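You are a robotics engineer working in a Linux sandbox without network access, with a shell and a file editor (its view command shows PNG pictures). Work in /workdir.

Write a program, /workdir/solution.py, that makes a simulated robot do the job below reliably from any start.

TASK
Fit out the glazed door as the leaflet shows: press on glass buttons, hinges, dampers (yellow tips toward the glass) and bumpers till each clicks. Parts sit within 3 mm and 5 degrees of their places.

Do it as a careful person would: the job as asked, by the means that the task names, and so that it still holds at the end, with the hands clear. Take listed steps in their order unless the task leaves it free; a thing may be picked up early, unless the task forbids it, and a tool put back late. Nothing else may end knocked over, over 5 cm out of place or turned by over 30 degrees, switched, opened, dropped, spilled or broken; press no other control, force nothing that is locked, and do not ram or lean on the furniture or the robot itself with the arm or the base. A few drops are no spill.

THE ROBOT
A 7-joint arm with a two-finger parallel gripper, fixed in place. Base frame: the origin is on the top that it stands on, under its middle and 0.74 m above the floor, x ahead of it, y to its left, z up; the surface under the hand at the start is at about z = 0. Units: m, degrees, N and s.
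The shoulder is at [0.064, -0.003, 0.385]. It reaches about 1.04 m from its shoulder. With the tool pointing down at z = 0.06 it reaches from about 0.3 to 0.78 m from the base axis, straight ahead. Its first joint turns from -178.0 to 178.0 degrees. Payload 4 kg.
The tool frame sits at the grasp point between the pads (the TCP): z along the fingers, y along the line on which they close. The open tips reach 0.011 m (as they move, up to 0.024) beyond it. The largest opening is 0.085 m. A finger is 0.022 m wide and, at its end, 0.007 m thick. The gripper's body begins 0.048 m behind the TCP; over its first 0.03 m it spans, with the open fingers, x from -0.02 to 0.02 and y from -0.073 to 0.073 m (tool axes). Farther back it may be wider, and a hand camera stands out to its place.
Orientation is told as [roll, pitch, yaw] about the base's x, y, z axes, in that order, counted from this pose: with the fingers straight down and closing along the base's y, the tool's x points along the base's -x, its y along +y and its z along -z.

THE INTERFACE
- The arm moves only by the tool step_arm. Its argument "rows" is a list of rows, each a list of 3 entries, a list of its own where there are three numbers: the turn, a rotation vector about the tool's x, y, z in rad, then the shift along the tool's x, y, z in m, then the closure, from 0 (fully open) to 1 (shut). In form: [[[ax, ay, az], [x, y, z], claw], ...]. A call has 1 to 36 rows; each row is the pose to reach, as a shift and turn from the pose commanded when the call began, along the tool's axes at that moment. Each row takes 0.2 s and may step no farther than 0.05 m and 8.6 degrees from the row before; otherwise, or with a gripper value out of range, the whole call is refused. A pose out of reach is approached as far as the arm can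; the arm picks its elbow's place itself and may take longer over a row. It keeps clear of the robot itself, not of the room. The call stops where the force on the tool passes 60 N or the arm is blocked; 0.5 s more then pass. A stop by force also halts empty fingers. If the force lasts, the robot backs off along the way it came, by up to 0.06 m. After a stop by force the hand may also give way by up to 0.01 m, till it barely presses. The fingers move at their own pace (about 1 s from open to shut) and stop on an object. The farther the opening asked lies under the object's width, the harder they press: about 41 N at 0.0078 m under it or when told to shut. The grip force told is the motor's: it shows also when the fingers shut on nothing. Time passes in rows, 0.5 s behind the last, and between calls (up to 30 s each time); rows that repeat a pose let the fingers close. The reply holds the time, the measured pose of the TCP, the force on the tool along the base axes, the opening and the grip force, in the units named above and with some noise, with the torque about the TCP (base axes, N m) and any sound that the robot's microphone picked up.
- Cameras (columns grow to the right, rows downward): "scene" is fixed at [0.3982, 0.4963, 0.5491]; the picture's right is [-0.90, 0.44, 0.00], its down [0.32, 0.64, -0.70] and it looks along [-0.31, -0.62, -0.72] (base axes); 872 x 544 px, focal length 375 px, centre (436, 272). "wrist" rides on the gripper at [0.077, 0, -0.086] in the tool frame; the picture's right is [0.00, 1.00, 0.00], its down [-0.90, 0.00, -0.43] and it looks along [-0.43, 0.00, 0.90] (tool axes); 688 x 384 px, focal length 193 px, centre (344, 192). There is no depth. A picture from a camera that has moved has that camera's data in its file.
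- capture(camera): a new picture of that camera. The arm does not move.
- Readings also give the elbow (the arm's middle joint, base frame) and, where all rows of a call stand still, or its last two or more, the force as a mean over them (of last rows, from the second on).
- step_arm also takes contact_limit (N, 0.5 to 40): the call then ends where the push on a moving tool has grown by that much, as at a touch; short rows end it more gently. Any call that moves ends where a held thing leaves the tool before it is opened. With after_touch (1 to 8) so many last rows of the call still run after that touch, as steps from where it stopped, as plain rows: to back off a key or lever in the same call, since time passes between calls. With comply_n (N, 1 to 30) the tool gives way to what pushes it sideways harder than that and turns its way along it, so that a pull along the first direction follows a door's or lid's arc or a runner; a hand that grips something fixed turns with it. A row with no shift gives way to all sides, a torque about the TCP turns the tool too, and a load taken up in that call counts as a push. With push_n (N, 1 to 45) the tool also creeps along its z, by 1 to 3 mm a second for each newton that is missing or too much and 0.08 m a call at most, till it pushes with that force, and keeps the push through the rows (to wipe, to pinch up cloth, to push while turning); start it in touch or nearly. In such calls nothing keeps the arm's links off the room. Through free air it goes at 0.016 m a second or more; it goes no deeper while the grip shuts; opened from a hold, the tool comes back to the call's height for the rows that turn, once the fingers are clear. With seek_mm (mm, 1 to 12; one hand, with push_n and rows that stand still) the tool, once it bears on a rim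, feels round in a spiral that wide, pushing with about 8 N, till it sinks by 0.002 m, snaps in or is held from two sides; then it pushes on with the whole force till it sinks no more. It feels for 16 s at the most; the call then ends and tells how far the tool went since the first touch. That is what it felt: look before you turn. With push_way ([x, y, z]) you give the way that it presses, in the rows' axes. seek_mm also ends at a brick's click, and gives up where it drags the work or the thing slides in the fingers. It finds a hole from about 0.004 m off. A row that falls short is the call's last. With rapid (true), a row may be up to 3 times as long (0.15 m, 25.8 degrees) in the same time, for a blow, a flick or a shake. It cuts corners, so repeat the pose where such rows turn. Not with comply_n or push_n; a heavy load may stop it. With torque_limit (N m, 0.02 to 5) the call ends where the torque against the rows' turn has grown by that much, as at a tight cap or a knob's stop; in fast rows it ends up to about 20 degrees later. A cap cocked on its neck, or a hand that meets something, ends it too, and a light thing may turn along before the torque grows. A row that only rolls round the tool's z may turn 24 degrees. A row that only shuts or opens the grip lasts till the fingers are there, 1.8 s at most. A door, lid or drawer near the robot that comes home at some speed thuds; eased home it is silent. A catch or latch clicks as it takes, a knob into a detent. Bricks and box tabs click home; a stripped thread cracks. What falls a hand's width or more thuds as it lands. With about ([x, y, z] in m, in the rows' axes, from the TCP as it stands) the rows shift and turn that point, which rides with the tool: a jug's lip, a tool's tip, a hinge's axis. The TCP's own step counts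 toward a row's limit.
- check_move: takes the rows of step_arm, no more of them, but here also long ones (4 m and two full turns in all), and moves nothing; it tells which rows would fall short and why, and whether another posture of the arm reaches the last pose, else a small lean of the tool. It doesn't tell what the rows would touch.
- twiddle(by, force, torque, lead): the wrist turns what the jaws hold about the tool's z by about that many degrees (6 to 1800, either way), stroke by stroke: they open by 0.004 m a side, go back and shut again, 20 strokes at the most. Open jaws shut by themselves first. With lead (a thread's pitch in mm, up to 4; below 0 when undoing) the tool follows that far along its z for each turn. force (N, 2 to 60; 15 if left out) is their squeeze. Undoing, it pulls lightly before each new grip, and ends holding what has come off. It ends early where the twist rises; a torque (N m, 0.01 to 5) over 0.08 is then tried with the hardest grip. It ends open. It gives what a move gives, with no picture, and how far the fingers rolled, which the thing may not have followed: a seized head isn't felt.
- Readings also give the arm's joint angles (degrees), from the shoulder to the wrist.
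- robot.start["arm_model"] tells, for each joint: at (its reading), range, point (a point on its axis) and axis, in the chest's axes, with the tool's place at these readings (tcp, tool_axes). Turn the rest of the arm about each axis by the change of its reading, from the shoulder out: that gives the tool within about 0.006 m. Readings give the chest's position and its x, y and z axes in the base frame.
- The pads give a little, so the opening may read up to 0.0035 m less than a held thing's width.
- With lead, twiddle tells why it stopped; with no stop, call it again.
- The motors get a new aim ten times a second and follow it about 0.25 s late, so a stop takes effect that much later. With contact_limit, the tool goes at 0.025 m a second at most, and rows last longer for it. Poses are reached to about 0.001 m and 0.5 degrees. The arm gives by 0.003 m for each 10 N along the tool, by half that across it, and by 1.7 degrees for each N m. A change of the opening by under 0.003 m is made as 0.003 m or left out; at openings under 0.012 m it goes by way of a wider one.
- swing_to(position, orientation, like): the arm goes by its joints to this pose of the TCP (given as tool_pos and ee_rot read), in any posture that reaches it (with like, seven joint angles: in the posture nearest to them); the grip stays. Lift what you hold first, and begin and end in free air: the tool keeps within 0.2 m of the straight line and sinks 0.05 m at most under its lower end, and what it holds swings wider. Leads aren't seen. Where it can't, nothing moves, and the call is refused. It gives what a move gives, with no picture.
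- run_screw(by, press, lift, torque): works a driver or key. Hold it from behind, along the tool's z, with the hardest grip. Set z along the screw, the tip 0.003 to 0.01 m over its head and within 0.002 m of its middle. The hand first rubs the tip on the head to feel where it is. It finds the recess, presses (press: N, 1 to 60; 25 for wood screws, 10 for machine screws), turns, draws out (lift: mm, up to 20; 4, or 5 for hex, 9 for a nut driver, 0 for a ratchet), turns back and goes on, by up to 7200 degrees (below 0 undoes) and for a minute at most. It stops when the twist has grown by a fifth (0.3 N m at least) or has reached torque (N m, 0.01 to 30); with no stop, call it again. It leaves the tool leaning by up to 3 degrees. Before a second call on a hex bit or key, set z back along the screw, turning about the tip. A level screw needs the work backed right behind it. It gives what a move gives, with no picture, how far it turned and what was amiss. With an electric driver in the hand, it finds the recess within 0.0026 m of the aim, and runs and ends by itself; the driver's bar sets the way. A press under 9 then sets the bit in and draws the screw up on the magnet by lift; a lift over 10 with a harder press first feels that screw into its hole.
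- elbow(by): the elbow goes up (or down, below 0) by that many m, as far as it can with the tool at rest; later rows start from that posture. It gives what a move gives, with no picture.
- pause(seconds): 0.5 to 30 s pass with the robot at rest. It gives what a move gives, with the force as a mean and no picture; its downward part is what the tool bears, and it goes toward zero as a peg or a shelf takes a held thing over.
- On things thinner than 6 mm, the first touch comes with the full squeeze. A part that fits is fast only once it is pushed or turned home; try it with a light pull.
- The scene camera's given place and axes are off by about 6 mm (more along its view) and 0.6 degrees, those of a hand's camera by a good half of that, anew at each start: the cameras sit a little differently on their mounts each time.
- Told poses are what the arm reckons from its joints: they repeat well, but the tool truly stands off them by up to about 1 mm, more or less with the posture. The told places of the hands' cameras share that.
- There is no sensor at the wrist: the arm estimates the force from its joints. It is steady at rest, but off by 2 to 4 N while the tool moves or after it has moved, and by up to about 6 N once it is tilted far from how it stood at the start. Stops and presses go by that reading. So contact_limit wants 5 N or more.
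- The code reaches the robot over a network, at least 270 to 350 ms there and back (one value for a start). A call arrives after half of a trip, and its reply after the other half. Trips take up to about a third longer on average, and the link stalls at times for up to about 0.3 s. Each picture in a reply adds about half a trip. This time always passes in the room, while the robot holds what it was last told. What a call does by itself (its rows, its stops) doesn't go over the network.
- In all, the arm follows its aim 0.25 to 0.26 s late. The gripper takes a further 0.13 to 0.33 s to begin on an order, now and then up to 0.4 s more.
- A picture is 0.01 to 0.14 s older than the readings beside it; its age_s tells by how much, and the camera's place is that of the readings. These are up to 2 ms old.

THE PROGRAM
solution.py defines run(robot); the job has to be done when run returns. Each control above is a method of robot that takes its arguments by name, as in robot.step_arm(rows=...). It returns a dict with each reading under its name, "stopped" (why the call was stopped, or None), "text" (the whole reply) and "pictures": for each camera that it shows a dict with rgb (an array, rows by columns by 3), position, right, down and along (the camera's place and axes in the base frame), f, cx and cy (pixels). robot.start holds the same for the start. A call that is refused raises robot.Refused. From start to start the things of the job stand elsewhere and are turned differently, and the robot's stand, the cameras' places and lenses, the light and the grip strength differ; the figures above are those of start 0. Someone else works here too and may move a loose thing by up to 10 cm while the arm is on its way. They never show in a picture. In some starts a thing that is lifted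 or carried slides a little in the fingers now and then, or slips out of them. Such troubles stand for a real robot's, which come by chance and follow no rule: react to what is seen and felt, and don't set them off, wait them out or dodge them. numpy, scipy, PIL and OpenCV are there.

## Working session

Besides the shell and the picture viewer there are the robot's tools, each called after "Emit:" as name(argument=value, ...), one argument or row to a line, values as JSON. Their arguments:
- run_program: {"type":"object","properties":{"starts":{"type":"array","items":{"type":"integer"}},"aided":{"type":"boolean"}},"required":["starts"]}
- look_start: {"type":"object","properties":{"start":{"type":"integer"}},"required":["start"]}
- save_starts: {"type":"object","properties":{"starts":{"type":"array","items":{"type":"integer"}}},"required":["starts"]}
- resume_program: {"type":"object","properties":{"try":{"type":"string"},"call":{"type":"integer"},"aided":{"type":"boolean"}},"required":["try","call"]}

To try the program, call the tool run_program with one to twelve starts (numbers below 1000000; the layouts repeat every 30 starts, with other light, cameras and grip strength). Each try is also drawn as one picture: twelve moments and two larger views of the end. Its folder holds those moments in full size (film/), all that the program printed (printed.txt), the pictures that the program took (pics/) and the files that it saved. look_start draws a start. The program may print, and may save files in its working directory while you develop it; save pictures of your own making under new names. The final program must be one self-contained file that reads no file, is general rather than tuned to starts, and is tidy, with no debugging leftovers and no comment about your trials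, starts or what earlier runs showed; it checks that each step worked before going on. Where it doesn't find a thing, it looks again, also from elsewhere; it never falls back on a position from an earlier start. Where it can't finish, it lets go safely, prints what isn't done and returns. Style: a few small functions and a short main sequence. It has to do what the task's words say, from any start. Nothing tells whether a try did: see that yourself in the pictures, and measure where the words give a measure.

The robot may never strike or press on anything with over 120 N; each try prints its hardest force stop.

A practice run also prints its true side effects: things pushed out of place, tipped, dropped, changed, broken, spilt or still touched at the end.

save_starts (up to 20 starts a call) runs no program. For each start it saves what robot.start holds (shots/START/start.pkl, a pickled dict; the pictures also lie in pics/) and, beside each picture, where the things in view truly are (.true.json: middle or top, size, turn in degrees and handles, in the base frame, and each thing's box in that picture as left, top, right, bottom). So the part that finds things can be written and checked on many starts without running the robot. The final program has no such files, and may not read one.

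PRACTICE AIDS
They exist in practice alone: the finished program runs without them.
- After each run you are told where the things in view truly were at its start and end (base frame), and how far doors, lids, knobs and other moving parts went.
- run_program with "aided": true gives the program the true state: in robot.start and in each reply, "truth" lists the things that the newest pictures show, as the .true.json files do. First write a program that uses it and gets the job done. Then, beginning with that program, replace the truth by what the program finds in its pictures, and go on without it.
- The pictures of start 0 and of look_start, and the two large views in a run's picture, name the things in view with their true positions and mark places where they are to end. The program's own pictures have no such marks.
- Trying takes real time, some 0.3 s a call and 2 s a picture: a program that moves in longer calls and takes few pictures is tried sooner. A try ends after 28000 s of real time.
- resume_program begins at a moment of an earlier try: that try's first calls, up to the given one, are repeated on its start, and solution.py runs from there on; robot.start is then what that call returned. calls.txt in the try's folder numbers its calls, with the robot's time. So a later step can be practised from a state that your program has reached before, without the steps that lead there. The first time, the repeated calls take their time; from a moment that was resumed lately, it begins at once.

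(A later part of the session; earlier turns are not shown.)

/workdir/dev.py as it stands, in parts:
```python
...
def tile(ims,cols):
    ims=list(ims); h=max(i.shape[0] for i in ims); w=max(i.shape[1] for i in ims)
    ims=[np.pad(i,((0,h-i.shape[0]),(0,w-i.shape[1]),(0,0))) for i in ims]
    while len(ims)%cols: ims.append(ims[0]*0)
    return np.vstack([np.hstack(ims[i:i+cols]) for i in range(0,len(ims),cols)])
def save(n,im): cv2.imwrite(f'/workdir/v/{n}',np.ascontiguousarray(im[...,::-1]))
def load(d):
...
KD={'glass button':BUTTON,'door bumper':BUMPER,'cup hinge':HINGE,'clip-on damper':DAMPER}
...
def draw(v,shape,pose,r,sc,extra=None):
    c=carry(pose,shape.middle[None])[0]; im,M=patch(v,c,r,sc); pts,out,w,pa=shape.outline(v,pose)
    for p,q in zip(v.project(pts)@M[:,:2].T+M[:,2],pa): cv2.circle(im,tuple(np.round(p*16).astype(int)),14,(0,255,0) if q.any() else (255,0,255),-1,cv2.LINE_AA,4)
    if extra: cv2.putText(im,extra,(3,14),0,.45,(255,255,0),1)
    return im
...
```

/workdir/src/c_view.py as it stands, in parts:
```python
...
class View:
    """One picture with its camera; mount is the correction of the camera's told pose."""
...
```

```bash
cd /workdir; cat src/e_look.py src/f_job.py
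```

```text
# ---------------------------------------------------------------- looking

CLOSE_SPOTS = [(0.06, 0.06, 0.055), (0.06, -0.06, 0.055), (-0.015, 0, 0.055)]


def attitudes(leans, yaw_step):
    """Hand orientations that lean by the given angles in all directions, and each one's lean."""
    lean, toward, yaw = grid(leans, np.arange(0, 360, 45), np.arange(0, 360, yaw_step))
    keep = (lean > 0) | (toward == 0)
    lean, toward, yaw = lean[keep], toward[keep], yaw[keep]
    return turn("z", toward) @ turn("y", lean) @ turn("z", yaw - toward) @ DOWN, lean


class Bench:
    """What is known of the door and the things around it, and the ways to look at them."""

    def __init__(self, arm):
        self.arm, self.mount, self.door = arm, np.zeros(6), None
        self.boards, self.loose, self.fitted = [], [], []
        self.surveys, self.stale = 0, True

    def on_table(self, x, y):
        """The pose on the table at these door coordinates."""
        return self.door @ shift(x, y, -DOOR_TOP)

    def floors(self):
        return door_boxes(self.door) + self.boards

    def boxes(self):
        parts = [part for part in self.loose if part.score > part.kind.trust] + self.fitted
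        return self.floors() + [each for part in parts for each in grown(part.kind.shape.boxes(part.pose), 0.001)]

    def picture(self):
        picture = self.arm.robot.capture(camera="wrist")["pictures"]["wrist"]
        return View(picture, self.mount, self.arm.pose, self.arm.width)

    def look(self, target, spots, heading=None, leans=(0, 15, 30, 45)):
        """Pictures from a hand that has the target at each of the spots of its own frame in turn."""
        turned, lean = attitudes(leans, 20)
        back = np.array([0, 0.025, 0.05])
        paths = shift(target) @ turned[:, None, None] @ shift(0, 0, -back)[:, None] @ shift(-np.array(spots))
        cost = lean[:, None] / 20 + back * 40
        if heading is not None:
            cost = cost + angle(turned[:, :3, 0], heading)[:, None] / 20
        boxes = self.boxes()
        way = self.arm.choose(paths.reshape(-1, len(spots), 4, 4), cost.ravel(), OPEN, grown(boxes + STAND, 0.015))
        self.arm.travel(way, boxes)
        if self.arm.closure:
            self.arm.grip(OPEN)
        views = []
        for pose in way.poses:
            self.arm.move(pose, rest=2)
            views.append(self.picture())
        return views

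    def find_door(self):
        start = self.arm.robot.start["pictures"]
        views = [View(start["scene"]), View(start["wrist"], hand=self.arm.pose)]
        score, self.door = spot_door(views)
        views = self.look(origin(self.door), [(0.02, 0, 0.15)], -self.door[:3, 1])
        score, self.door = spot_door(views)
        for (x, y), heading, lean in (((0.13, -0.08), (0, -1), 0), ((0.15, 0.07), (1, 0), 0), ((0, 0.04), (0, 1), 0),
                                      ((-0.15, 0.07), (-1, 1), 15), ((-0.13, -0.08), (0, 1), 30)):
            views += self.look(origin(self.door @ shift(x, y, 0)), [(0.05, 0, 0.05 + 0.08 * (x == 0))],
                               self.door[:3, :2] @ heading, range(lean, 50, 15))
        door, mount, _ = gauge_door(views, self.door, 0.014)
        for view in views:
            view.pose = view.told @ nudge(mount)
        self.door, self.mount, misses = gauge_door(views, door, 0.003)

    def scan(self, cells):
        """Pictures that between them show all the cells from near by."""
        views = []
        while len(cells):
            crowd = (distance(cells[:, None], cells) < 0.13).sum(1)
            target = cells[np.argmax(crowd - 25 * distance(cells[:, :2], self.arm.pose[:2, 3]))]
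            left = distance(cells, target) > 0.06
            try:
                views += self.look(target, [(0.08, 0, 0.16)])
                clear = cv2.erode(views[-1].free, np.ones((31, 31)), borderValue=0)
                left &= (sample(clear, views[-1].project(cells)) < 1) | (distance(cells, origin(views[-1].pose)) > 0.35)
            except Trouble:
                pass
            cells = cells[left]
        return views

    def survey(self):
        """Finds the boards and the loose parts: beside the door at first, later wherever one may have fallen."""
        everywhere, self.surveys, self.stale = self.surveys > 0, self.surveys + 1, False

        def allowed(points):
            x, y, _ = np.moveaxis(carry(inverse(self.door), points.reshape(-1, 3)), -1, 0)
            inside = (np.abs(x) < 0.68 + 0.06 * everywhere) & (y > -0.38 - 0.1 * everywhere) & (y < 0.26 + 0.04 * everywhere)
            return inside & ((np.abs(x) > 0.212) | (y < -0.212) | everywhere) & (distance(points[..., :2], (0.06, 0)) > 0.09)

        cells = origin(self.on_table(*grid(np.arange(-0.72, 0.73, 0.04), np.arange(-0.46, 0.3, 0.04))))
        cells = cells[allowed(cells) & (distance(cells, 0) < 0.86) & (clearance(cells[:, None] + 0.08 * UP, 0, STAND) > 0)]
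        views = self.scan(cells)
        self.boards, self.loose = [], []
        for shape, x in ((PEG_BLOCK, 0.325), (HINGE_BOARD, -0.335)):
            pose, score = find_board(views, shape, self.on_table(x, -0.075))
            self.boards += grown(shape.boxes(pose), np.array([0.001, 0.001, 0]))
        for kind in (BUTTON, DAMPER, HINGE, BUMPER):
            sure = [part for part in self.loose if part.score > part.kind.trust]
            wanted = sum(each is kind for each, _ in SEATS) - sum(part.kind is kind for part in self.fitted)
            self.loose += find_parts(views, kind, wanted, self.floors(), sure + self.fitted, allowed) if wanted else []

    def locate(self, kind):
        """A loose part of that kind as seen from close by; it leaves the list of loose parts."""
        if self.stale:
            self.survey()
        for guess in [part for part in self.loose if part.kind is kind][:4]:
            try:
                views = self.look(middle(guess), CLOSE_SPOTS)
            except Trouble:
                continue
            self.loose = [part for part in self.loose if part is not guess]
            part = fit_part(views, kind, mark(guess), self.floors(), True)
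            if part.score > kind.trust and not any(touches(other, middle(part), 0) for other in self.fitted):
                return settled(part)
            if guess.score > kind.trust + 0.1:
                break
        self.stale = True
        raise Trouble(f"no {kind.name} was found where one was expected")


# ---------------------------------------------------------------- handling

Plan = namedtuple("Plan", "cost grip pick place")
PLAY = 0.012


def lean_of(hands):
    return angle(hands[..., :3, 2], -UP)


def raised(poses, height):
    return shift(0, 0, height) @ poses


def backed(poses, length=0.045):
    return poses @ shift(0, 0, -length)


def twins(kind, pose):
    """The poses in which the part looks the same as in this one."""
    if not kind.round:
        return pose[None]
    level = np.degrees(np.arctan2(-pose[2, 0], pose[2, 1])) if abs(pose[2, 2]) < 0.999 else 0
    return pose @ turn("z", level + np.arange(0, 360, 15))


def slants(kind, pose):
    """Poses from which closing fingers bring the part into line, and what each costs."""
    if kind.round:
        return twins(kind, pose), 0
    roll, pivot = np.array([0, -10, 10, -20, 20]), shift(kind.pinch[1].mean(0))
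    return pose @ pivot @ turn("y", roll) @ inverse(pivot), (roll / 12) ** 2


def hand_turns(kind):
    """The hand's orientations in a part's frame that close along its x."""
    lean, flip = grid(np.arange(-180, 180, 5), [90] if kind.round else [90, 270])
    return turn("x", lean) @ turn("z", flip) @ DOWN


def lean_costs(hands):
    return np.where(lean_of(hands) < 78, (lean_of(hands) / 45) ** 2, np.inf)


def place_pads(kind, turned, starts, goals, floor, slack, boxes):
    """For a hand so turned in the part's frame: the best grip, its cost, which starts it suits, and how high
    above each goal the fingers meet the floor."""
    width, patch = kind.pinch
    across, deep = grid(np.arange(-10.5, 11, 0.75) * MM, np.arange(-1, 13, 0.5) * MM)
    grips = shift(patch.mean(0)) @ turned @ shift(across, 0, deep)
    x, _, z = np.moveaxis(carry(inverse(grips), patch), -1, 0) / MM
    cover = (ramp(np.abs(x), 11.5, 9) * ramp(z, 0.5, -1.5)).mean(1)
    tips = carry(grips, np.array(list(product((-0.011, 0.011), np.outer((-1, 1), (0, PLAY / 2 + 0.0075)).ravel(), [0])))
                 + np.array([0, width / 2, 0]) * np.array([-1, -1, 1, 1] * 2)[:, None])
    lifts = np.maximum(floor + MM - (tips @ goals[:, 2, :3].T).min(1) - goals[:, 2, 3], 0)
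    free = clearance(carry(starts, tips[:, None]), 0.0011, boxes) > 0
    costs = 5 * (1 - cover) ** 2 + 20 * np.abs(across) + 15 * np.abs(deep - 0.006) + 4e4 * lifts.min(1) ** 2
    costs[(cover < 0.3) | (lifts.min(1) > slack) | ~free.any(1)] = np.inf
    k = np.argmin(costs - 0.3 * free.mean(1))
    return grips[k], costs[k], free[k], lifts[k]


def plan_move(bench, part, goals, floor, depth, slack):
    """The best grip for taking the part to one of the goals, with the ways to pick it and to place it.
    Where the fingers would meet the floor first, the part may be let go higher by up to the slack."""
    arm, kind, boxes = bench.arm, part.kind, bench.boxes()
    turned, (starts, extra) = hand_turns(kind), slants(kind, part.pose)
    pick_costs, place_costs = lean_costs(starts @ turned[:, None]) + extra, lean_costs(goals @ turned[:, None])
    bounds = pick_costs.min(1) + place_costs.min(1)
    near = [each for each in boxes if clearance(middle(part)[None], 0.06, [each]) < 0]
    best, opening = Plan(np.inf, None, None, None), kind.pinch[0] + PLAY
    for k in np.argsort(bounds):
        if bounds[k] + 1 >= best.cost:
            break
        upright = np.isfinite(pick_costs[k])
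        grip, cost, free, lifts = place_pads(kind, turned[k], starts[upright], goals, floor, slack, near)
        if cost + bounds[k] + 0.5 < best.cost:
            low, high = raised(goals @ grip, lifts), raised(goals @ grip, np.maximum(depth, lifts) + 0.003)
            place = arm.choose(np.stack([backed(high), high, low, backed(low)], 1),
                               np.where(lifts <= slack, place_costs[k], np.inf), opening, boxes)
            if cost + place.cost + pick_costs[k].min() < best.cost:
                grasps = starts[upright][free] @ grip
                pick = arm.choose(np.stack([backed(grasps), grasps, raised(grasps, 0.014), backed(raised(grasps, 0.014))], 1),
                                  pick_costs[k][upright][free], opening, boxes)
                best = min(best, Plan(cost + pick.cost + place.cost, grip, pick, place), key=lambda plan: plan.cost)
    return best


def plan_set_down(bench, part):
    """A plan for laying the part on an open spot of the table, as near to upright as one move can bring it."""
    kind, spots = part.kind, origin(bench.on_table(*grid(np.arange(-0.56, 0.57, 0.04), np.arange(-0.3, 0.1, 0.04))))
    room = clearance(spots[:, None] + 0.01 * UP, 0, bench.boxes()[1:] + STAND)
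    merit = np.minimum(room, 0.11) - 0.3 * np.abs(distance(spots, 0) - 0.53) - 0.05 * distance(spots, middle(part))
    spots = spots[np.argsort(-merit)[[0, 3, 8]]]
    yaws = np.degrees(np.arctan2(spots[:, 1:2], spots[:, :1])) + 90 + np.arange(-105, 106, 30)
    for rest in kind.rests:
        goals = (shift(spots)[:, None] @ turn("z", yaws)).reshape(-1, 4, 4) @ rest @ shift(-kind.shape.middle)
        goals[:, 2, 3] += spots[0, 2] - carry(goals, kind.shape.corners)[..., 2].min(1)
        plan = plan_move(bench, part, goals, spots[0, 2], 0.012, 0.004)
        if plan.grip is not None:
            return plan
    raise Trouble(f"the {kind.name} cannot be gripped where it lies")


def pick(bench, part, plan):
    """Takes the part, if it is still there, and lifts it."""
    arm, kind, (near, grasp, lifted, away) = bench.arm, part.kind, plan.pick.poses
    arm.grip(kind.pinch[0] + PLAY)
    arm.travel(plan.pick, bench.boxes() + kind.shape.boxes(part.pose))
    arm.move(near, rest=2)
    if not still_there(bench.picture(), part):
        raise Trouble(f"the {kind.name} is no longer where it was")
    if not arm.move(grasp, contact_limit=9):
        arm.move(near)
        raise Trouble(f"the fingers met something beside the {kind.name}")
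    arm.settle(grasp)
    arm.grip(0)
    if abs(arm.width - kind.pinch[0]) > 0.004:
        arm.grip(max(kind.pinch[0], arm.width) + PLAY)
        arm.move(near)
        raise Trouble(f"the fingers missed the {kind.name}")
    arm.load = carry(inverse(plan.grip), kind.shape.corners[::3])
    arm.move(lifted, pace=0.007)
    arm.move(away, pace=0.015)


def still_there(view, part):
    offsets = np.stack(grid(*[np.arange(-2, 3) * MM] * 2, [0]), -1)
    return evidence([view], part.kind.shape, part.pose, offsets, 1.2).max() > 0.55 * part.score


def in_hand(bench, kind, held):
    """The part's pose in the hand, seen anew in case it has slid."""
    arm = bench.arm
    arm.stay(2)
    if abs(arm.width - kind.pinch[0]) > 0.004:
        raise Trouble(f"the {kind.name} has left the fingers")
    view, pose = bench.picture(), arm.pose @ held
    pose = refine([view], kind.shape, pose, (0.002, 1e-5, 0.002, 1e-5, 0.06, 1e-5), arm.pose)
    return held


def let_go(arm, away):
    """Opens the fingers a little and draws the hand back."""
    arm.grip(arm.width + PLAY)
    arm.load = arm.load[:0]
    arm.move(away, pace=0.015)


def lay_down(bench, way):
    """Lowers the held part along the way till it touches, and lets it go."""
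    arm, (_, high, low, away) = bench.arm, way.poses
    arm.travel(way, bench.boxes())
    arm.move(high)
    arm.move(low, contact_limit=6)
    let_go(arm, away)


def push_down(arm, force, **options):
    arm.stay(4, push_n=force, push_way=(-arm.pose[2, :3]).tolist(), **options)


def insert(bench, kind, plan):
    """Carries the held part to its seat, feels it in, pushes it down and lets it go."""
    arm, held, (_, high, low, away) = bench.arm, inverse(plan.grip), plan.place.poses
    arm.travel(plan.place, bench.boxes())
    held = in_hand(bench, kind, held)
    high = high @ inverse(plan.grip) @ inverse(held)
    arm.move(high)
    arm.settle(high)
    push_down(arm, 14, seek_mm=3)
    let_go(arm, raised(backed(arm.pose), 0.003))


def press(bench, part, force):
    """Presses the part home with the fingertips."""
    arm, (opening, point) = bench.arm, part.kind.press
    hands = combine(twins(part.kind, part.pose) @ shift(np.array(point) * MM), hand_turns(part.kind))
    hands = hands[lean_of(hands) < 65]
    hands = hands @ shift(0.011 * np.clip(hands[:, 2, 0] / 0.15, -1, 1), 0, 0)
    above = raised(hands, 0.005)
    way = arm.choose(np.stack([backed(above), above], 1), 2 * lean_costs(hands), opening, bench.boxes())
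    arm.travel(way, bench.boxes() + part.kind.shape.boxes(part.pose))
    arm.grip(opening)
    arm.move(way.poses[1])
    arm.settle(way.poses[1])
    push_down(arm, force)
    arm.move(way.poses[1])
    arm.move(way.poses[0])


def inspect(bench, kind, seat):
    """The part at the seat, or None where none sits there."""
    views = bench.look(origin(seat @ shift(kind.shape.middle)), CLOSE_SPOTS)
    offsets = np.stack(grid(*[np.arange(-2, 3) * 1.5 * MM] * 2, np.arange(0, 5) * 2 * MM), -1)
    pose, score = best_fit(views, kind.shape.seated(), seat[None], offsets, 2, 1, (0.01, 0.01, 0.01, 0.05, 0.05, 0.1))
    part = Part(kind, pose, score)
    return part if score > 0.75 * kind.trust and distance(origin(pose)[:2], origin(seat)[:2]) < 0.003 else None


def drive_home(bench, kind, seat, clicks):
    """Checks the part at its seat and presses it till it has clicked since that count of clicks."""
    for force in (25, 40, None):
        part = inspect(bench, kind, seat)
        if part is None:
            break
        if (bench.arm.clicks > clicks or force is None) and part.pose[2, 3] - seat[2, 3] < 0.002:
            return
        if force:
            press(bench, part, force)
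    raise Trouble(f"the {kind.name} did not go home")


def recover(bench, plan):
    """Puts back what is still held, or opens the hand; what lies where is no longer sure."""
    arm, bench.stale = bench.arm, True
    arm.stay(2)
    if len(arm.load) and arm.width > 0.005:
        lay_down(bench, plan.pick._replace(poses=plan.pick.poses[[3, 2, 1, 0]]))
    arm.load = arm.load[:0]


def install(bench, kind, seat):
    """Fits one part of that kind at the seat, starting over after each mishap."""
    for _ in range(8):
        plan = None
        try:
            part = bench.locate(kind)
            plan = plan_move(bench, part, twins(kind, seat), bench.door[2, 3], kind.depth, kind.slack)
            if plan.grip is None:
                plan = plan_set_down(bench, part)
                pick(bench, part, plan)
                lay_down(bench, plan.place)
                bench.loose.insert(0, part._replace(pose=plan.place.poses[2] @ inverse(plan.grip)))
                continue
            pick(bench, part, plan)
            clicks = bench.arm.clicks
            insert(bench, kind, plan)
            drive_home(bench, kind, seat, clicks)
            bench.fitted.append(Part(kind, seat, 1))
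            return
        except Trouble as trouble:
            print(f"Trying again: {trouble}.")
            recover(bench, plan)
    raise Trouble(f"a {kind.name} could not be fitted")


def run(robot):
    bench = Bench(Arm(robot))
    try:
        bench.find_door()
        for kind, seat in SEATS:
            install(bench, kind, bench.door @ seat)
    except Trouble as trouble:
        print(f"Stopped: {trouble}. Not fitted: {', '.join(kind.name for kind, _ in SEATS[len(bench.fitted):])}.")
```

```bash
cd /workdir; cat debug.py dev.py
```

```text
# ================================================================ practice only
import pickle,time
np.set_printoptions(precision=3,suppress=True,linewidth=220)
_T0=time.time(); _S={'pics':[],'ev':[],'truth':{},'tag':''}
_N={'glass button':'glass button','bumper':'door bumper','hinge':'cup hinge','damper':'clip-on damper'}
_log=open('log.txt','w')
def _say(*a):
    print(f"[{_S['arm'].reply['time_s']:.0f} c{_S['calls']} r{time.time()-_T0:.0f}]",*a,file=_log,flush=True)
def _rel(a,b):
    d=inverse(a)@b; return np.r_[origin(d)*1e3,np.degrees(Rotation.from_matrix(d[:3,:3]).as_rotvec())].round(1)
def _true(kind,c):
    T=[t for t in _S.get('last',[]) if t['name']==_N[kind.name]]
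    if not T: return ''
    t=min(T,key=lambda t:distance(t['centre'],c)); return f"err {((c-t['centre'])*1e3).round(1)} true tilt {t.get('tilt')} yaw {t['yaw']}"
def _wrap(owner,name,after=None,before=None):
    f=getattr(owner,name) if owner else globals()[name]
    def g(*a,**k):
        old=_S['tag']; _S['tag']=name; n=len(_S['pics'])
        if before: before(*a,**k)
        try: r=f(*a,**k)
        except Trouble as e:
            _say('  !',name,e); raise
        finally: _S['tag']=old
        if after: after(r,*a,**k)
        return r
    setattr(owner,name,g) if owner else globals().__setitem__(name,g)
def _ev(what,kind,pose,n,**k): _S['ev'].append(dict(what=what,kind=kind.name,pose=pose,pics=list(range(len(_S['pics'])-n,len(_S['pics']))),t=_S['arm'].reply['time_s'],**k))
class _Spy:
    def __init__(s,r): s.r=r; s.start=r.start; s.Refused=r.Refused
    def __getattr__(s,n):
        def f(**k):
            try: r=getattr(s.r,n)(**k)
            except s.r.Refused as e:
                _S['calls']+=1; _say('  refused',n,str(e)[:40],_S['arm'].joints.round(),np.round(k.get('like',0))); raise
            _S['calls']+=1
            if n=='capture':
                p=dict(r['pictures'][k['camera']]); p['rgb']=cv2.imencode('.jpg',p['rgb'],[cv2.IMWRITE_JPEG_QUALITY,97,cv2.IMWRITE_JPEG_SAMPLING_FACTOR,cv2.IMWRITE_JPEG_SAMPLING_FACTOR_444])[1]
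                _S['pics'].append(dict(tag=_S['tag'],pic=p,hand=_S['arm'].pose,width=_S['arm'].width,truth=r.get('truth'),t=_S['arm'].reply['time_s'])); _S['last']=r.get('truth') or []
            if r.get('heard') or (r.get('stopped') and 'push_n' not in k): _say('   ',n,'heard',r.get('heard'),'stopped',str(r.get('stopped'))[:90],'w',r.get('grip_width'))
            return r
        return f
_tilt=lambda P:round(float(angle(P[:3,2],UP)))
_wrap(Bench,'find_door',lambda r,b:_say('door',origin(b.door),round(np.degrees(np.arctan2(b.door[1,0],b.door[0,0])),2),b.mount))
_wrap(Bench,'survey',lambda r,b:(_say('survey',[(p.kind.name[-6:],*(middle(p)[:2]*1e3).round().astype(int).tolist(),round(float(p.score),2)) for p in b.loose if p.score>p.kind.trust*.9]),_S['ev'].append(dict(what='survey',boards=b.boards,loose=[(p.kind.name,p.pose,p.score) for p in b.loose],t=b.arm.reply['time_s']))))
_wrap(Bench,'locate')
_fp=fit_part
def fit_part(views,kind,place,boxes,close):
    p=_fp(views,kind,place,boxes,close)
    if close: _say('seen',kind.name,middle(p),'tilt',_tilt(p.pose),'score',round(p.score,2),_true(kind,middle(p))); _ev('seen',kind,p.pose,len(views),place=place)
    return p
def _plan(r,b,part,goals,floor,*a):
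    _S['goal']=None if r.grip is None else r.place.poses[2]@inverse(r.grip); _S['plan']=r; _S['kind']=part.kind
    if r.grip is not None: _S['goal'][2,3]=goals[0,2,3]
    _S['ev'].append(dict(what='plan',kind=part.kind.name,pose=part.pose,goals=goals,args=(floor,*a),boxes=b.boxes(),joints=b.arm.joints,ok=r.grip is not None))
    _say('  plan','seat' if floor>.02 else f'table tilt {_tilt(goals[0])}',round(r.cost,1),*(() if r.grip is None else ('leans',round(lean_of(r.pick.poses[1])),round(lean_of(r.place.poses[1])),'grip',(origin(r.grip)*1e3).round(1))))
_wrap(None,'plan_move',_plan)
_wrap(None,'still_there',lambda r,v,p:(_ev('near',p.kind,p.pose,1),_say('  near',r,evidence([v],p.kind.shape,p.pose,np.zeros((1,3)),1.2),_true(p.kind,middle(p)))))
_wrap(None,'pick',lambda r,b,p,pl:_say('  picked w',b.arm.width))
def _inh(r,b,kind,held):
    _S['held']=r; _ev('held',kind,b.arm.pose@held,1,new=b.arm.pose@r); _say('  held',_rel(held,r),_true(kind,carry(b.arm.pose@r,kind.shape.middle[None])[0]))
_wrap(None,'in_hand',_inh)
def _pd(r,arm,force,**k):
    q=arm.reply; _say('  push',force,k,'F',q.get('mean force',q['force']),'w',q['grip_width'],str(q['stopped'])[17:45],q.get('the tool went since the first touch'),_rel(_S['goal'],arm.pose@_S['held']) if len(arm.load) else arm.pose[2,3].round(4))
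_wrap(None,'push_down',_pd)
_bf=best_fit
def best_fit(views,shape,guesses,*a):
    r=_bf(views,shape,guesses,*a); _S['bf']=r; return r
_wrap(None,'inspect',lambda r,b,kind,seat:(_ev('inspect',kind,_S['bf'][0],3,seat=seat),_say('  inspect',r is not None,round(_S['bf'][1],2),_rel(seat,_S['bf'][0]),_true(kind,carry(seat,kind.shape.middle[None])[0]))))
for _n in('press','lay_down','insert','recover'): _wrap(None,_n)
_wrap(None,'install',lambda r,b,kind,seat:_say('DONE',kind.name))
_init=Bench.__init__
def _binit(s,arm): _init(s,arm); _S['arm']=arm; _S['bench']=s
Bench.__init__=_binit
_run=run
def run(robot):
    _S['calls']=0
    try: _run(_Spy(robot))
    finally:
        b=_S['bench']; pickle.dump(dict(pics=_S['pics'],ev=_S['ev'],door=b.door,mount=b.mount),open('data.pkl','wb')); print('fitted',len(b.fitted),'clicks',b.arm.clicks,'real',round(time.time()-_T0))
import pickle,time,json,glob,sys,os
exec(''.join(open(f).read() for f in sorted(glob.glob('/workdir/src/[a-z]_*.py'))))
def truths(s):
    T={}
    for c in ('scene','wrist'):
        for t in json.load(open(f'shots/{s}/pics/000_{c}.true.json'))['things']: T[(t['name'],tuple(t['centre']))]=t
    return list(T.values())
def tip_of(r): return shift(r['tool_pos'])@spin(Rotation.from_euler('xyz',r['ee_rot'],degrees=True).as_rotvec())@DOWN@shift(0,0,TCP_TO_TIP)
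def yaw_of(T): return np.degrees(np.arctan2(T[1,0],T[0,0]))
def tile(ims,cols):
    ims=list(ims); h=max(i.shape[0] for i in ims); w=max(i.shape[1] for i in ims)
    ims=[np.pad(i,((0,h-i.shape[0]),(0,w-i.shape[1]),(0,0))) for i in ims]
    while len(ims)%cols: ims.append(ims[0]*0)
    return np.vstack([np.hstack(ims[i:i+cols]) for i in range(0,len(ims),cols)])
def save(n,im): cv2.imwrite(f'/workdir/v/{n}',np.ascontiguousarray(im[...,::-1]))
def load(d):
    D=pickle.load(open(d+'/data.pkl','rb'))
    for e in D['log']:
        p=dict(e['pic']); p['rgb']=cv2.imdecode(p['rgb'],1); e['view']=View(p,D['mount'],e['hand'],e['width'])
    G=[]
    for e in D['log']:
        if isinstance(e['tag'],dict):
            if G and G[-1][0] is e['tag']: G[-1][1].append(e['view'])
            else: G.append((e['tag'],[e['view']]))
    D['groups']=G; D['survey']=[e['view'] for e in D['log'] if e['tag']=='survey']; D['doorviews']=[e['view'] for e in D['log'] if e['tag']=='door']
    return D
def patch(v,P,r,sc):
    u,w=v.project(np.array(P)); M=np.array([[sc,0,(r-u)*sc],[0,sc,(r-w)*sc]]); return cv2.warpAffine(v.rgb,M,(int(2*r*sc),)*2,flags=cv2.INTER_CUBIC),M
KD={'glass button':BUTTON,'door bumper':BUMPER,'cup hinge':HINGE,'clip-on damper':DAMPER}
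SH={k:v.shape for k,v in KD.items()}
np.set_printoptions(precision=3,suppress=True,linewidth=200)
def draw(v,shape,pose,r,sc,extra=None):
    c=carry(pose,shape.middle[None])[0]; im,M=patch(v,c,r,sc); pts,out,w,pa=shape.outline(v,pose)
    for p,q in zip(v.project(pts)@M[:,:2].T+M[:,2],pa): cv2.circle(im,tuple(np.round(p*16).astype(int)),14,(0,255,0) if q.any() else (255,0,255),-1,cv2.LINE_AA,4)
    if extra: cv2.putText(im,extra,(3,14),0,.45,(255,255,0),1)
    return im
def tilt_of(P): return float(angle(P[:3,2],UP))
DS=sorted(glob.glob('/workdir/runs/01[01]_*'))

def alltruth(D):
    T={}
    for e in D['log']:
        for t in e['truth']: T[(t['name'],tuple(t['centre']))]=t
    return list(T.values())
def offline(s):
    """a Bench for layout s without a robot, with true things"""
    class R: pass
    r=R(); r.start=pickle.load(open(f'/workdir/shots/{s%30}/start.pkl','rb')); return Bench(Arm(r))
def seats_of(door):
    return {'glass button':[door@shift(x,y,0) for x,y in BUTTON_HOLES],'hinge':[door@shift(x,y,0) for x,y in CUP_HOLES],'damper':[door@shift(x,y-.0478,.018) for x,y in CUP_HOLES],'bumper':[door@shift(x,y,0) for x,y in BUMPER_HOLES]}
```

```bash
cd /workdir; ls runs/018_start1 runs/018_start4; cat runs/018_start1/log.txt | cut -c1-260; echo; cat runs/018_start4/log.txt; cat runs/018_start4/printed.txt
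```

```text
runs/018_start1:
calls.txt
data.pkl
film
film.png
log.txt
pics
printed.txt
solution.py

runs/018_start4:
calls.txt
data.pkl
film
film.png
log.txt
pics
printed.txt
solution.py
[43 c21 r23] door [ 0.36  -0.099  0.034] -90.04 [ 0.003  0.003 -0.007 -0.005 -0.004  0.002]
[148 c80 r72] survey [('button', 455, -346, 0.9), ('button', 532, -392, 0.89), ('button', 330, -542, 0.86), ('button', 199, -479, 0.85), ('button', 188, 360, 0.63), ('damper', 387, 283, 0.69), ('damper', 353, 139, 0.59), ('hinge', 146, 382, 0.64), ('hinge', 48
[172 c87 r79] seen glass button [ 0.455 -0.347  0.009] tilt 3 score 0.89 err [-0.1  0.4 -0.5] true tilt 0 yaw -37.0
[172 c87 r79]   plan seat 0.3 leans 0 0 grip [ 0.   0.  -0.5]
[177 c91 r81]   near True [0.894] err [-0.1  0.7 -0.5] true tilt 0 yaw -37.0
[189 c98 r84]   picked w 0.026
[195 c103 r87]   held [0. 0. 0. 0. 0. 0.] err [-0.4 -0.1 -0.4] true tilt 1 yaw -27.0
[200 c108 r91]     step_arm heard snap stopped stopped in row 4: it sank and bears again, or is held from two sides; the commanded pose i w 0.026
[203 c108 r91]   push 14 {'seek_mm': 3} F [-1.23, 0.03, 8.12] w 0.026  it sank and bears again, or [0.0001, -0.0001, -0.0093] [-0.2  0.1  0.2  0.6 -0.5  0.1]
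[217 c118 r97]   inspect True 0.7 [-0.1  0.3 -0.3 -0.  -1.4 -0.1] err [-0.4  0.5 -0.4] true tilt 0 yaw -27.0
[217 c118 r97] DONE glass button
[229 c127 r102] seen glass button [ 0.533 -0.392  0.01 ] tilt 2 score 0.89 err [-0.4  0.8 -0.4] true tilt 0 yaw 6.0
[229 c127 r102]   plan seat 1.0 leans 5 5 grip [0.  3.3 0.3]
[236 c131 r104]   near True [0.87] err [-0.4  0.7 -0.4] true tilt 0 yaw 6.0
[248 c138 r108]   picked w 0.0256
[257 c144 r113]   held [-0. -0.  0.  0. -0.  0.] err [ 0.5 -0.4  0.2] true tilt 1 yaw -84.0
[263 c149 r118]     step_arm heard snap stopped stopped in row 4: it sank and bears again, or is held from two sides; the commanded pose i w 0.0256
[268 c149 r118]   push 14 {'seek_mm': 3} F [-0.48, -0.09, 9.34] w 0.0256  it sank and bears again, or [0.0011, -0.0022, -0.0099] [-1.5 -1.8 -0.  -0.3  0.1  0. ]
[285 c161 r124]   inspect True 0.7 [ 0.8 -0.5  0.3 -1.   0.8 -0.4] err [ 0.6  1.5 -0.4] true tilt 0 yaw -84.0
[285 c161 r124] DONE glass button
[294 c168 r129] seen glass button [ 0.329 -0.542  0.01 ] tilt 3 score 0.88 err [-0.6  1.2 -0.1] true tilt 0 yaw -114.0
[294 c168 r130]   plan seat 0.8 leans 5 5 grip [0.  0.3 0. ]
[301 c172 r132]   near False [0.047] err [ 75.6 -13.9   1.9] true tilt 43 yaw -121.0
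[301 c172 r132]   ! pick the glass button is no longer where it was
[497 c278 r222] survey [('button', 200, -478, 0.84), ('button', 253, -527, 0.69), ('damper', 387, 283, 0.72), ('damper', 352, 139, 0.61), ('hinge', 480, 254, 0.57), ('hinge', 146, 382, 0.57), ('bumper', 436, -491, 0.63), ('bumper', 153, -343, 0.57), ('bumper',
[529 c288 r232] seen glass button [ 0.2   -0.478  0.018] tilt 7 score 0.84 err [-0.2  0.5 -0.4] true tilt 5 yaw 9.0
[529 c288 r233]   plan seat 0.9 leans 5 5 grip [0.  1.8 0.1]
[535 c292 r235]   near True [0.774] err [-0.2  0.1 -0.5] true tilt 5 yaw 9.0
[546 c299 r238]   picked w 0.026
[556 c305 r244]   held [ 0.  0.  0.  0. -0.  0.] err [-1.1  0.4 -1.1] true tilt 5 yaw 108.0
[576 c310 r256]   push 14 {'seek_mm': 3} F [-0.46, 0.54, 9.45] w 0.0256  it sank and bears again, or [-0.002, -0.0011, -0.0098] [-0.4  2.  -0.  -1.3 -0.4 -1. ]
[599 c323 r265]   inspect True 0.74 [ 0.1 -1.3  1.3  0.5  0.7  0.7] err [ 0.8  0.5 -1.4] true tilt 0 yaw 105.0
[609 c330 r269]     step_arm heard snap stopped None w 0.0
[611 c330 r269]   push 25 {} F [-3.59, 0.84, 13.79] w 0.0  None 0.0442
[624 c340 r275]   inspect True 0.72 [ 0.4 -1.  -0.1  0.4  0.8 -0.1] err [ 0.8  0.5 -0.4] true tilt 0 yaw 105.0
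[624 c340 r275] DONE glass button
[638 c349 r281] seen glass button [ 0.254 -0.527  0.005] tilt 21 score 0.72 err [ 0.3  0.5 -2.9] true tilt 43 yaw -121.0
[638 c349 r283]   plan seat 1.8 leans 7 25 grip [0.  8.3 4. ]
[652 c354 r287]   near True [0.682] err [ 0.3  0.5 -2.9] true tilt 43 yaw -121.0
[660 c358 r289]   picked w 0.0264
[672 c364 r295]   held [ 0.  0.  0. -0.  0. -0.] err [-1.1 -0.6 -2.6] true tilt 24 yaw 116.0
[694 c368 r308]   push 14 {'seek_mm': 3} F [-0.47, 0.53, 9.09] w 0.0256  [-0.0008, 0.0017, -0.0033] [1.7 1.1 4.  0.2 0.2 0.2]
[709 c378 r315]   inspect False 0.44 [-2.7  0.3  5.4 12.5 -0.2 -0.2] err [-2.2 -2.5 -8.4] true tilt 44 yaw 117.0
[889 c479 r394] survey [('damper', 387, 283, 0.67), ('damper', 354, 141, 0.64), ('hinge', 146, 382, 0.6), ('hinge', 480, 255, 0.51), ('bumper', 435, -491, 0.61), ('bumper', 157, -342, 0.52)]
[918 c487 r402] seen glass button [0.184 0.4   0.01 ] tilt 10 score 0.43 err [-132.5  356.7  -31.8] true tilt 44 yaw 117.0
[927 c494 r406] seen glass button [0.184 0.364 0.011] tilt 7 score 0.49 err [-132.8  320.9  -31.4] true tilt 44 yaw 117.0
[938 c501 r410] seen glass button [0.473 0.254 0.012] tilt 69 score 0.45 err [ 67.8 214.9 -21.6] true tilt 0 yaw 105.0
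[948 c508 r416] seen glass button [0.107 0.381 0.005] tilt 59 score 0.47 err [-210.3  338.1  -36.9] true tilt 44 yaw 117.0
[948 c508 r416]   ! locate no glass button was found where one was expected
[1128 c601 r494] survey [('button', 523, 253, 0.61), ('damper', 387, 283, 0.7), ('damper', 354, 138, 0.66), ('hinge', 480, 254, 0.61), ('hinge', 145, 382, 0.59), ('bumper', 435, -491, 0.61), ('bumper', 153, -343, 0.57), ('bumper', 393, -301, 0.56)]
[1164 c611 r505] seen glass button [0.526 0.254 0.01 ] tilt 25 score 0.52 err [120.9 215.  -24.4] true tilt 0 yaw 105.0
[1175 c618 r510] seen glass button [0.187 0.403 0.009] tilt 29 score 0.49 err [-130.1  359.5  -33.1] true tilt 44 yaw 117.0
[1186 c625 r515] seen glass button [0.51  0.289 0.008] tilt 28 score 0.5 err [104.8 250.1 -26. ] true tilt 0 yaw 105.0
[1196 c632 r520] seen glass button [0.188 0.365 0.016] tilt 26 score 0.5 err [-129.4  322.3  -26.2] true tilt 44 yaw 117.0
[1196 c632 r520]   ! locate no glass button was found where one was expected
[1379 c726 r597] survey [('button', 523, 253, 0.63), ('button', 508, 287, 0.63), ('damper', 387, 283, 0.68), ('damper', 354, 139, 0.61), ('hinge', 481, 254, 0.59), ('hinge', 146, 382, 0.58), ('bumper', 435, -491, 0.62), ('bumper', 153, -343, 0.57)]
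[1411 c736 r610] seen glass button [0.526 0.254 0.01 ] tilt 26 score 0.53 err [120.8 215.3 -24.1] true tilt 0 yaw 105.0
[1420 c743 r614] seen glass button [0.51  0.288 0.009] tilt 26 score 0.53 err [105.3 249.4 -24.9] true tilt 0 yaw 105.0
[1431 c750 r619] seen glass button [0.188 0.403 0.01 ] tilt 38 score 0.48 err [-129.2  359.9  -32.2] true tilt 44 yaw 117.0
[1443 c759 r624] seen glass button [0.188 0.365 0.014] tilt 26 score 0.5 err [-128.9  321.7  -27.9] true tilt 44 yaw 117.0
[1443 c759 r624]   ! locate no glass button was found where one was expected
[1617 c850 r705] survey [('button', 522, 253, 0.63), ('button', 508, 287, 0.63), ('damper', 387, 283, 0.68), ('damper', 354, 140, 0.61), ('hinge', 481, 254, 0.6), ('hinge', 146, 382, 0.58), ('bumper', 435, -491, 0.63), ('bumper', 157, -343, 0.6), ('bumper', 21
[1653 c859 r718] seen glass button [0.188 0.365 0.014] tilt 27 score 0.49 err [-128.7  321.9  -27.6] true tilt 44 yaw 117.0
[1666 c868 r724] seen glass button [0.188 0.403 0.011] tilt 42 score 0.48 err [-128.9  359.7  -30.5] true tilt 44 yaw 117.0
[1666 c868 r724]   ! locate no glass button was found where one was expected
[1867 c975 r810] survey [('button', 184, 364, 0.61), ('damper', 387, 283, 0.69), ('damper', 352, 140, 0.63), ('hinge', 146, 382, 0.59), ('hinge', 481, 254, 0.57), ('bumper', 435, -491, 0.58), ('bumper', 157, -344, 0.53)]
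[1893 c983 r817] seen glass button [0.184 0.364 0.01 ] tilt 6 score 0.5 err [-132.7  320.9  -31.6] true tilt 44 yaw 117.0
[1906 c991 r823] seen glass button [0.316 0.043 0.042] tilt 43 score 0.54 err [-0.8  0.1  0.1] true tilt 44 yaw 117.0
[1919 c999 r828] seen glass button [0.526 0.253 0.009] tilt 24 score 0.5 err [120.7 214.4 -24.5] true tilt 0 yaw 105.0
[1933 c1008 r833] seen glass button [0.188 0.399 0.012] tilt 25 score 0.47 err [-129.1  356.5  -29.9] true tilt 44 yaw 117.0
[1933 c1008 r833]   ! locate no glass button was found where one was expected
[2133 c1108 r924] survey [('damper', 387, 283, 0.69), ('damper', 354, 139, 0.66), ('hinge', 146, 382, 0.6), ('hinge', 481, 254, 0.57), ('bumper', 435, -491, 0.6), ('bumper', 153, -343, 0.6)]
[2168 c1118 r934] seen glass button [0.525 0.255 0.011] tilt 28 score 0.52 err [120.1 216.4 -23.4] true tilt 0 yaw 105.0
[2178 c1125 r938] seen glass button [0.51  0.289 0.01 ] tilt 27 score 0.52 err [105.5 249.7 -24.3] true tilt 0 yaw 105.0
[2191 c1134 r944] seen glass button [0.188 0.364 0.014] tilt 26 score 0.5 err [-128.8  321.4  -28.1] true tilt 44 yaw 117.0
[2203 c1143 r949] seen glass button [0.187 0.403 0.008] tilt 31 score 0.48 err [-129.8  359.9  -33.9] true tilt 44 yaw 117.0
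[2203 c1143 r949]   ! locate no glass button was found where one was expected
[2393 c1246 r1032] survey [('button', 317, 43, 0.61), ('damper', 387, 283, 0.69), ('damper', 354, 140, 0.64), ('hinge', 146, 382, 0.6), ('hinge', 481, 255, 0.57), ('bumper', 153, -343, 0.6), ('bumper', 435, -491, 0.58)]
[2418 c1253 r1040] seen glass button [0.316 0.043 0.042] tilt 44 score 0.53 err [-0.9  0.4 -0.3] true tilt 44 yaw 117.0
[2436 c1263 r1046] seen glass button [0.184 0.364 0.01 ] tilt 7 score 0.47 err [-133.3  320.9  -31.6] true tilt 44 yaw 117.0
[2453 c1273 r1052] seen glass button [0.525 0.253 0.009] tilt 23 score 0.5 err [120.5 214.1 -25. ] true tilt 0 yaw 105.0
[2466 c1282 r1057] seen glass button [0.188 0.4   0.012] tilt 24 score 0.48 err [-128.9  356.9  -30.2] true tilt 44 yaw 117.0
[2466 c1282 r1057]   ! locate no glass button was found where one was expected
[2468 c1283 r1057]   ! install a glass button could not be fitted

[53 c24 r25]   ! find_door too few of the door's holes were seen
Stopped: too few of the door's holes were seen. Not fitted: glass button, glass button, glass button, glass button, hinge, hinge, damper, damper, bumper, bumper.
fitted 0 clicks 0 real 25
```

View /workdir/start0/pics/000_scene.png

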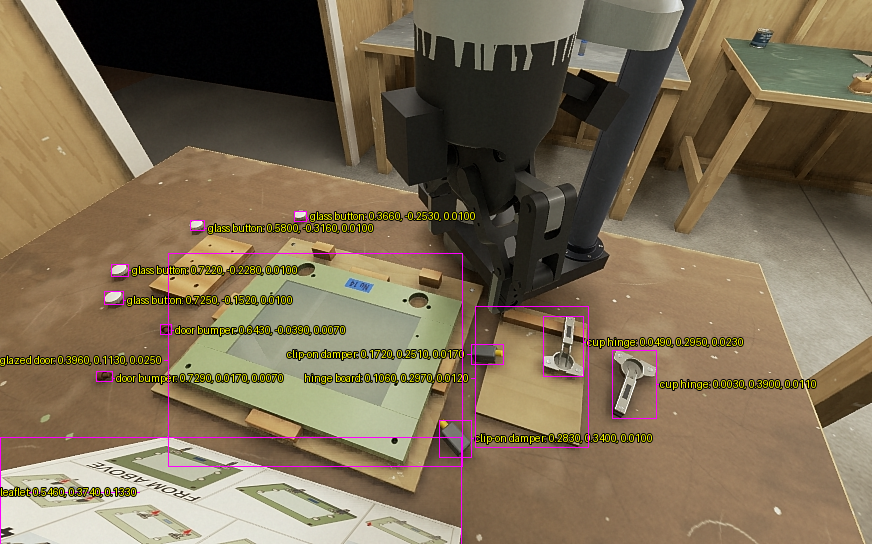

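```bash
cd /workdir; cat >> dev.py <<'EOF'
def run_data(d):
    D=pickle.load(open(f'/workdir/runs/{d}/data.pkl','rb'))
    for e in D['pics']:
        p=dict(e['pic']); p['rgb']=cv2.imdecode(p['rgb'],1); e['p']=p
    D['view']=lambda k:View(D['pics'][k]['p'],D['mount'],D['pics'][k]['hand'],D['pics'][k]['width'])
    return D
KN={k.name:k for k in KD.values()}
EOF
cat > t.py <<'EOF'
from dev import *
D=run_data('018_start1')
ims=[]
for e in D['ev']:
    if e['what'] in('seen','near','held','inspect') and 630<e['t']<720 or e['what']=='seen' and 1900<e['t']<1910:
        for k in e['pics']:
            ims.append(draw(D['view'](k),KN[e['kind']].shape,e['pose'],34,4,f"{e['what']} {e['t']:.0f}"))
save('a.png',tile(ims,4))
D=run_data('018_start4')
print(len(D['pics']),D['door'])
save('b.png',cv2.resize(tile([e['p']['rgb'] for e in D['pics']],2),None,fx=.8,fy=.8,interpolation=cv2.INTER_AREA))
EOF
python t.py
```

```text
6 [[1.    0.    0.    0.222]
 [0.    1.    0.    0.008]
 [0.    0.    1.    0.034]
 [0.    0.    0.    1.   ]]
```

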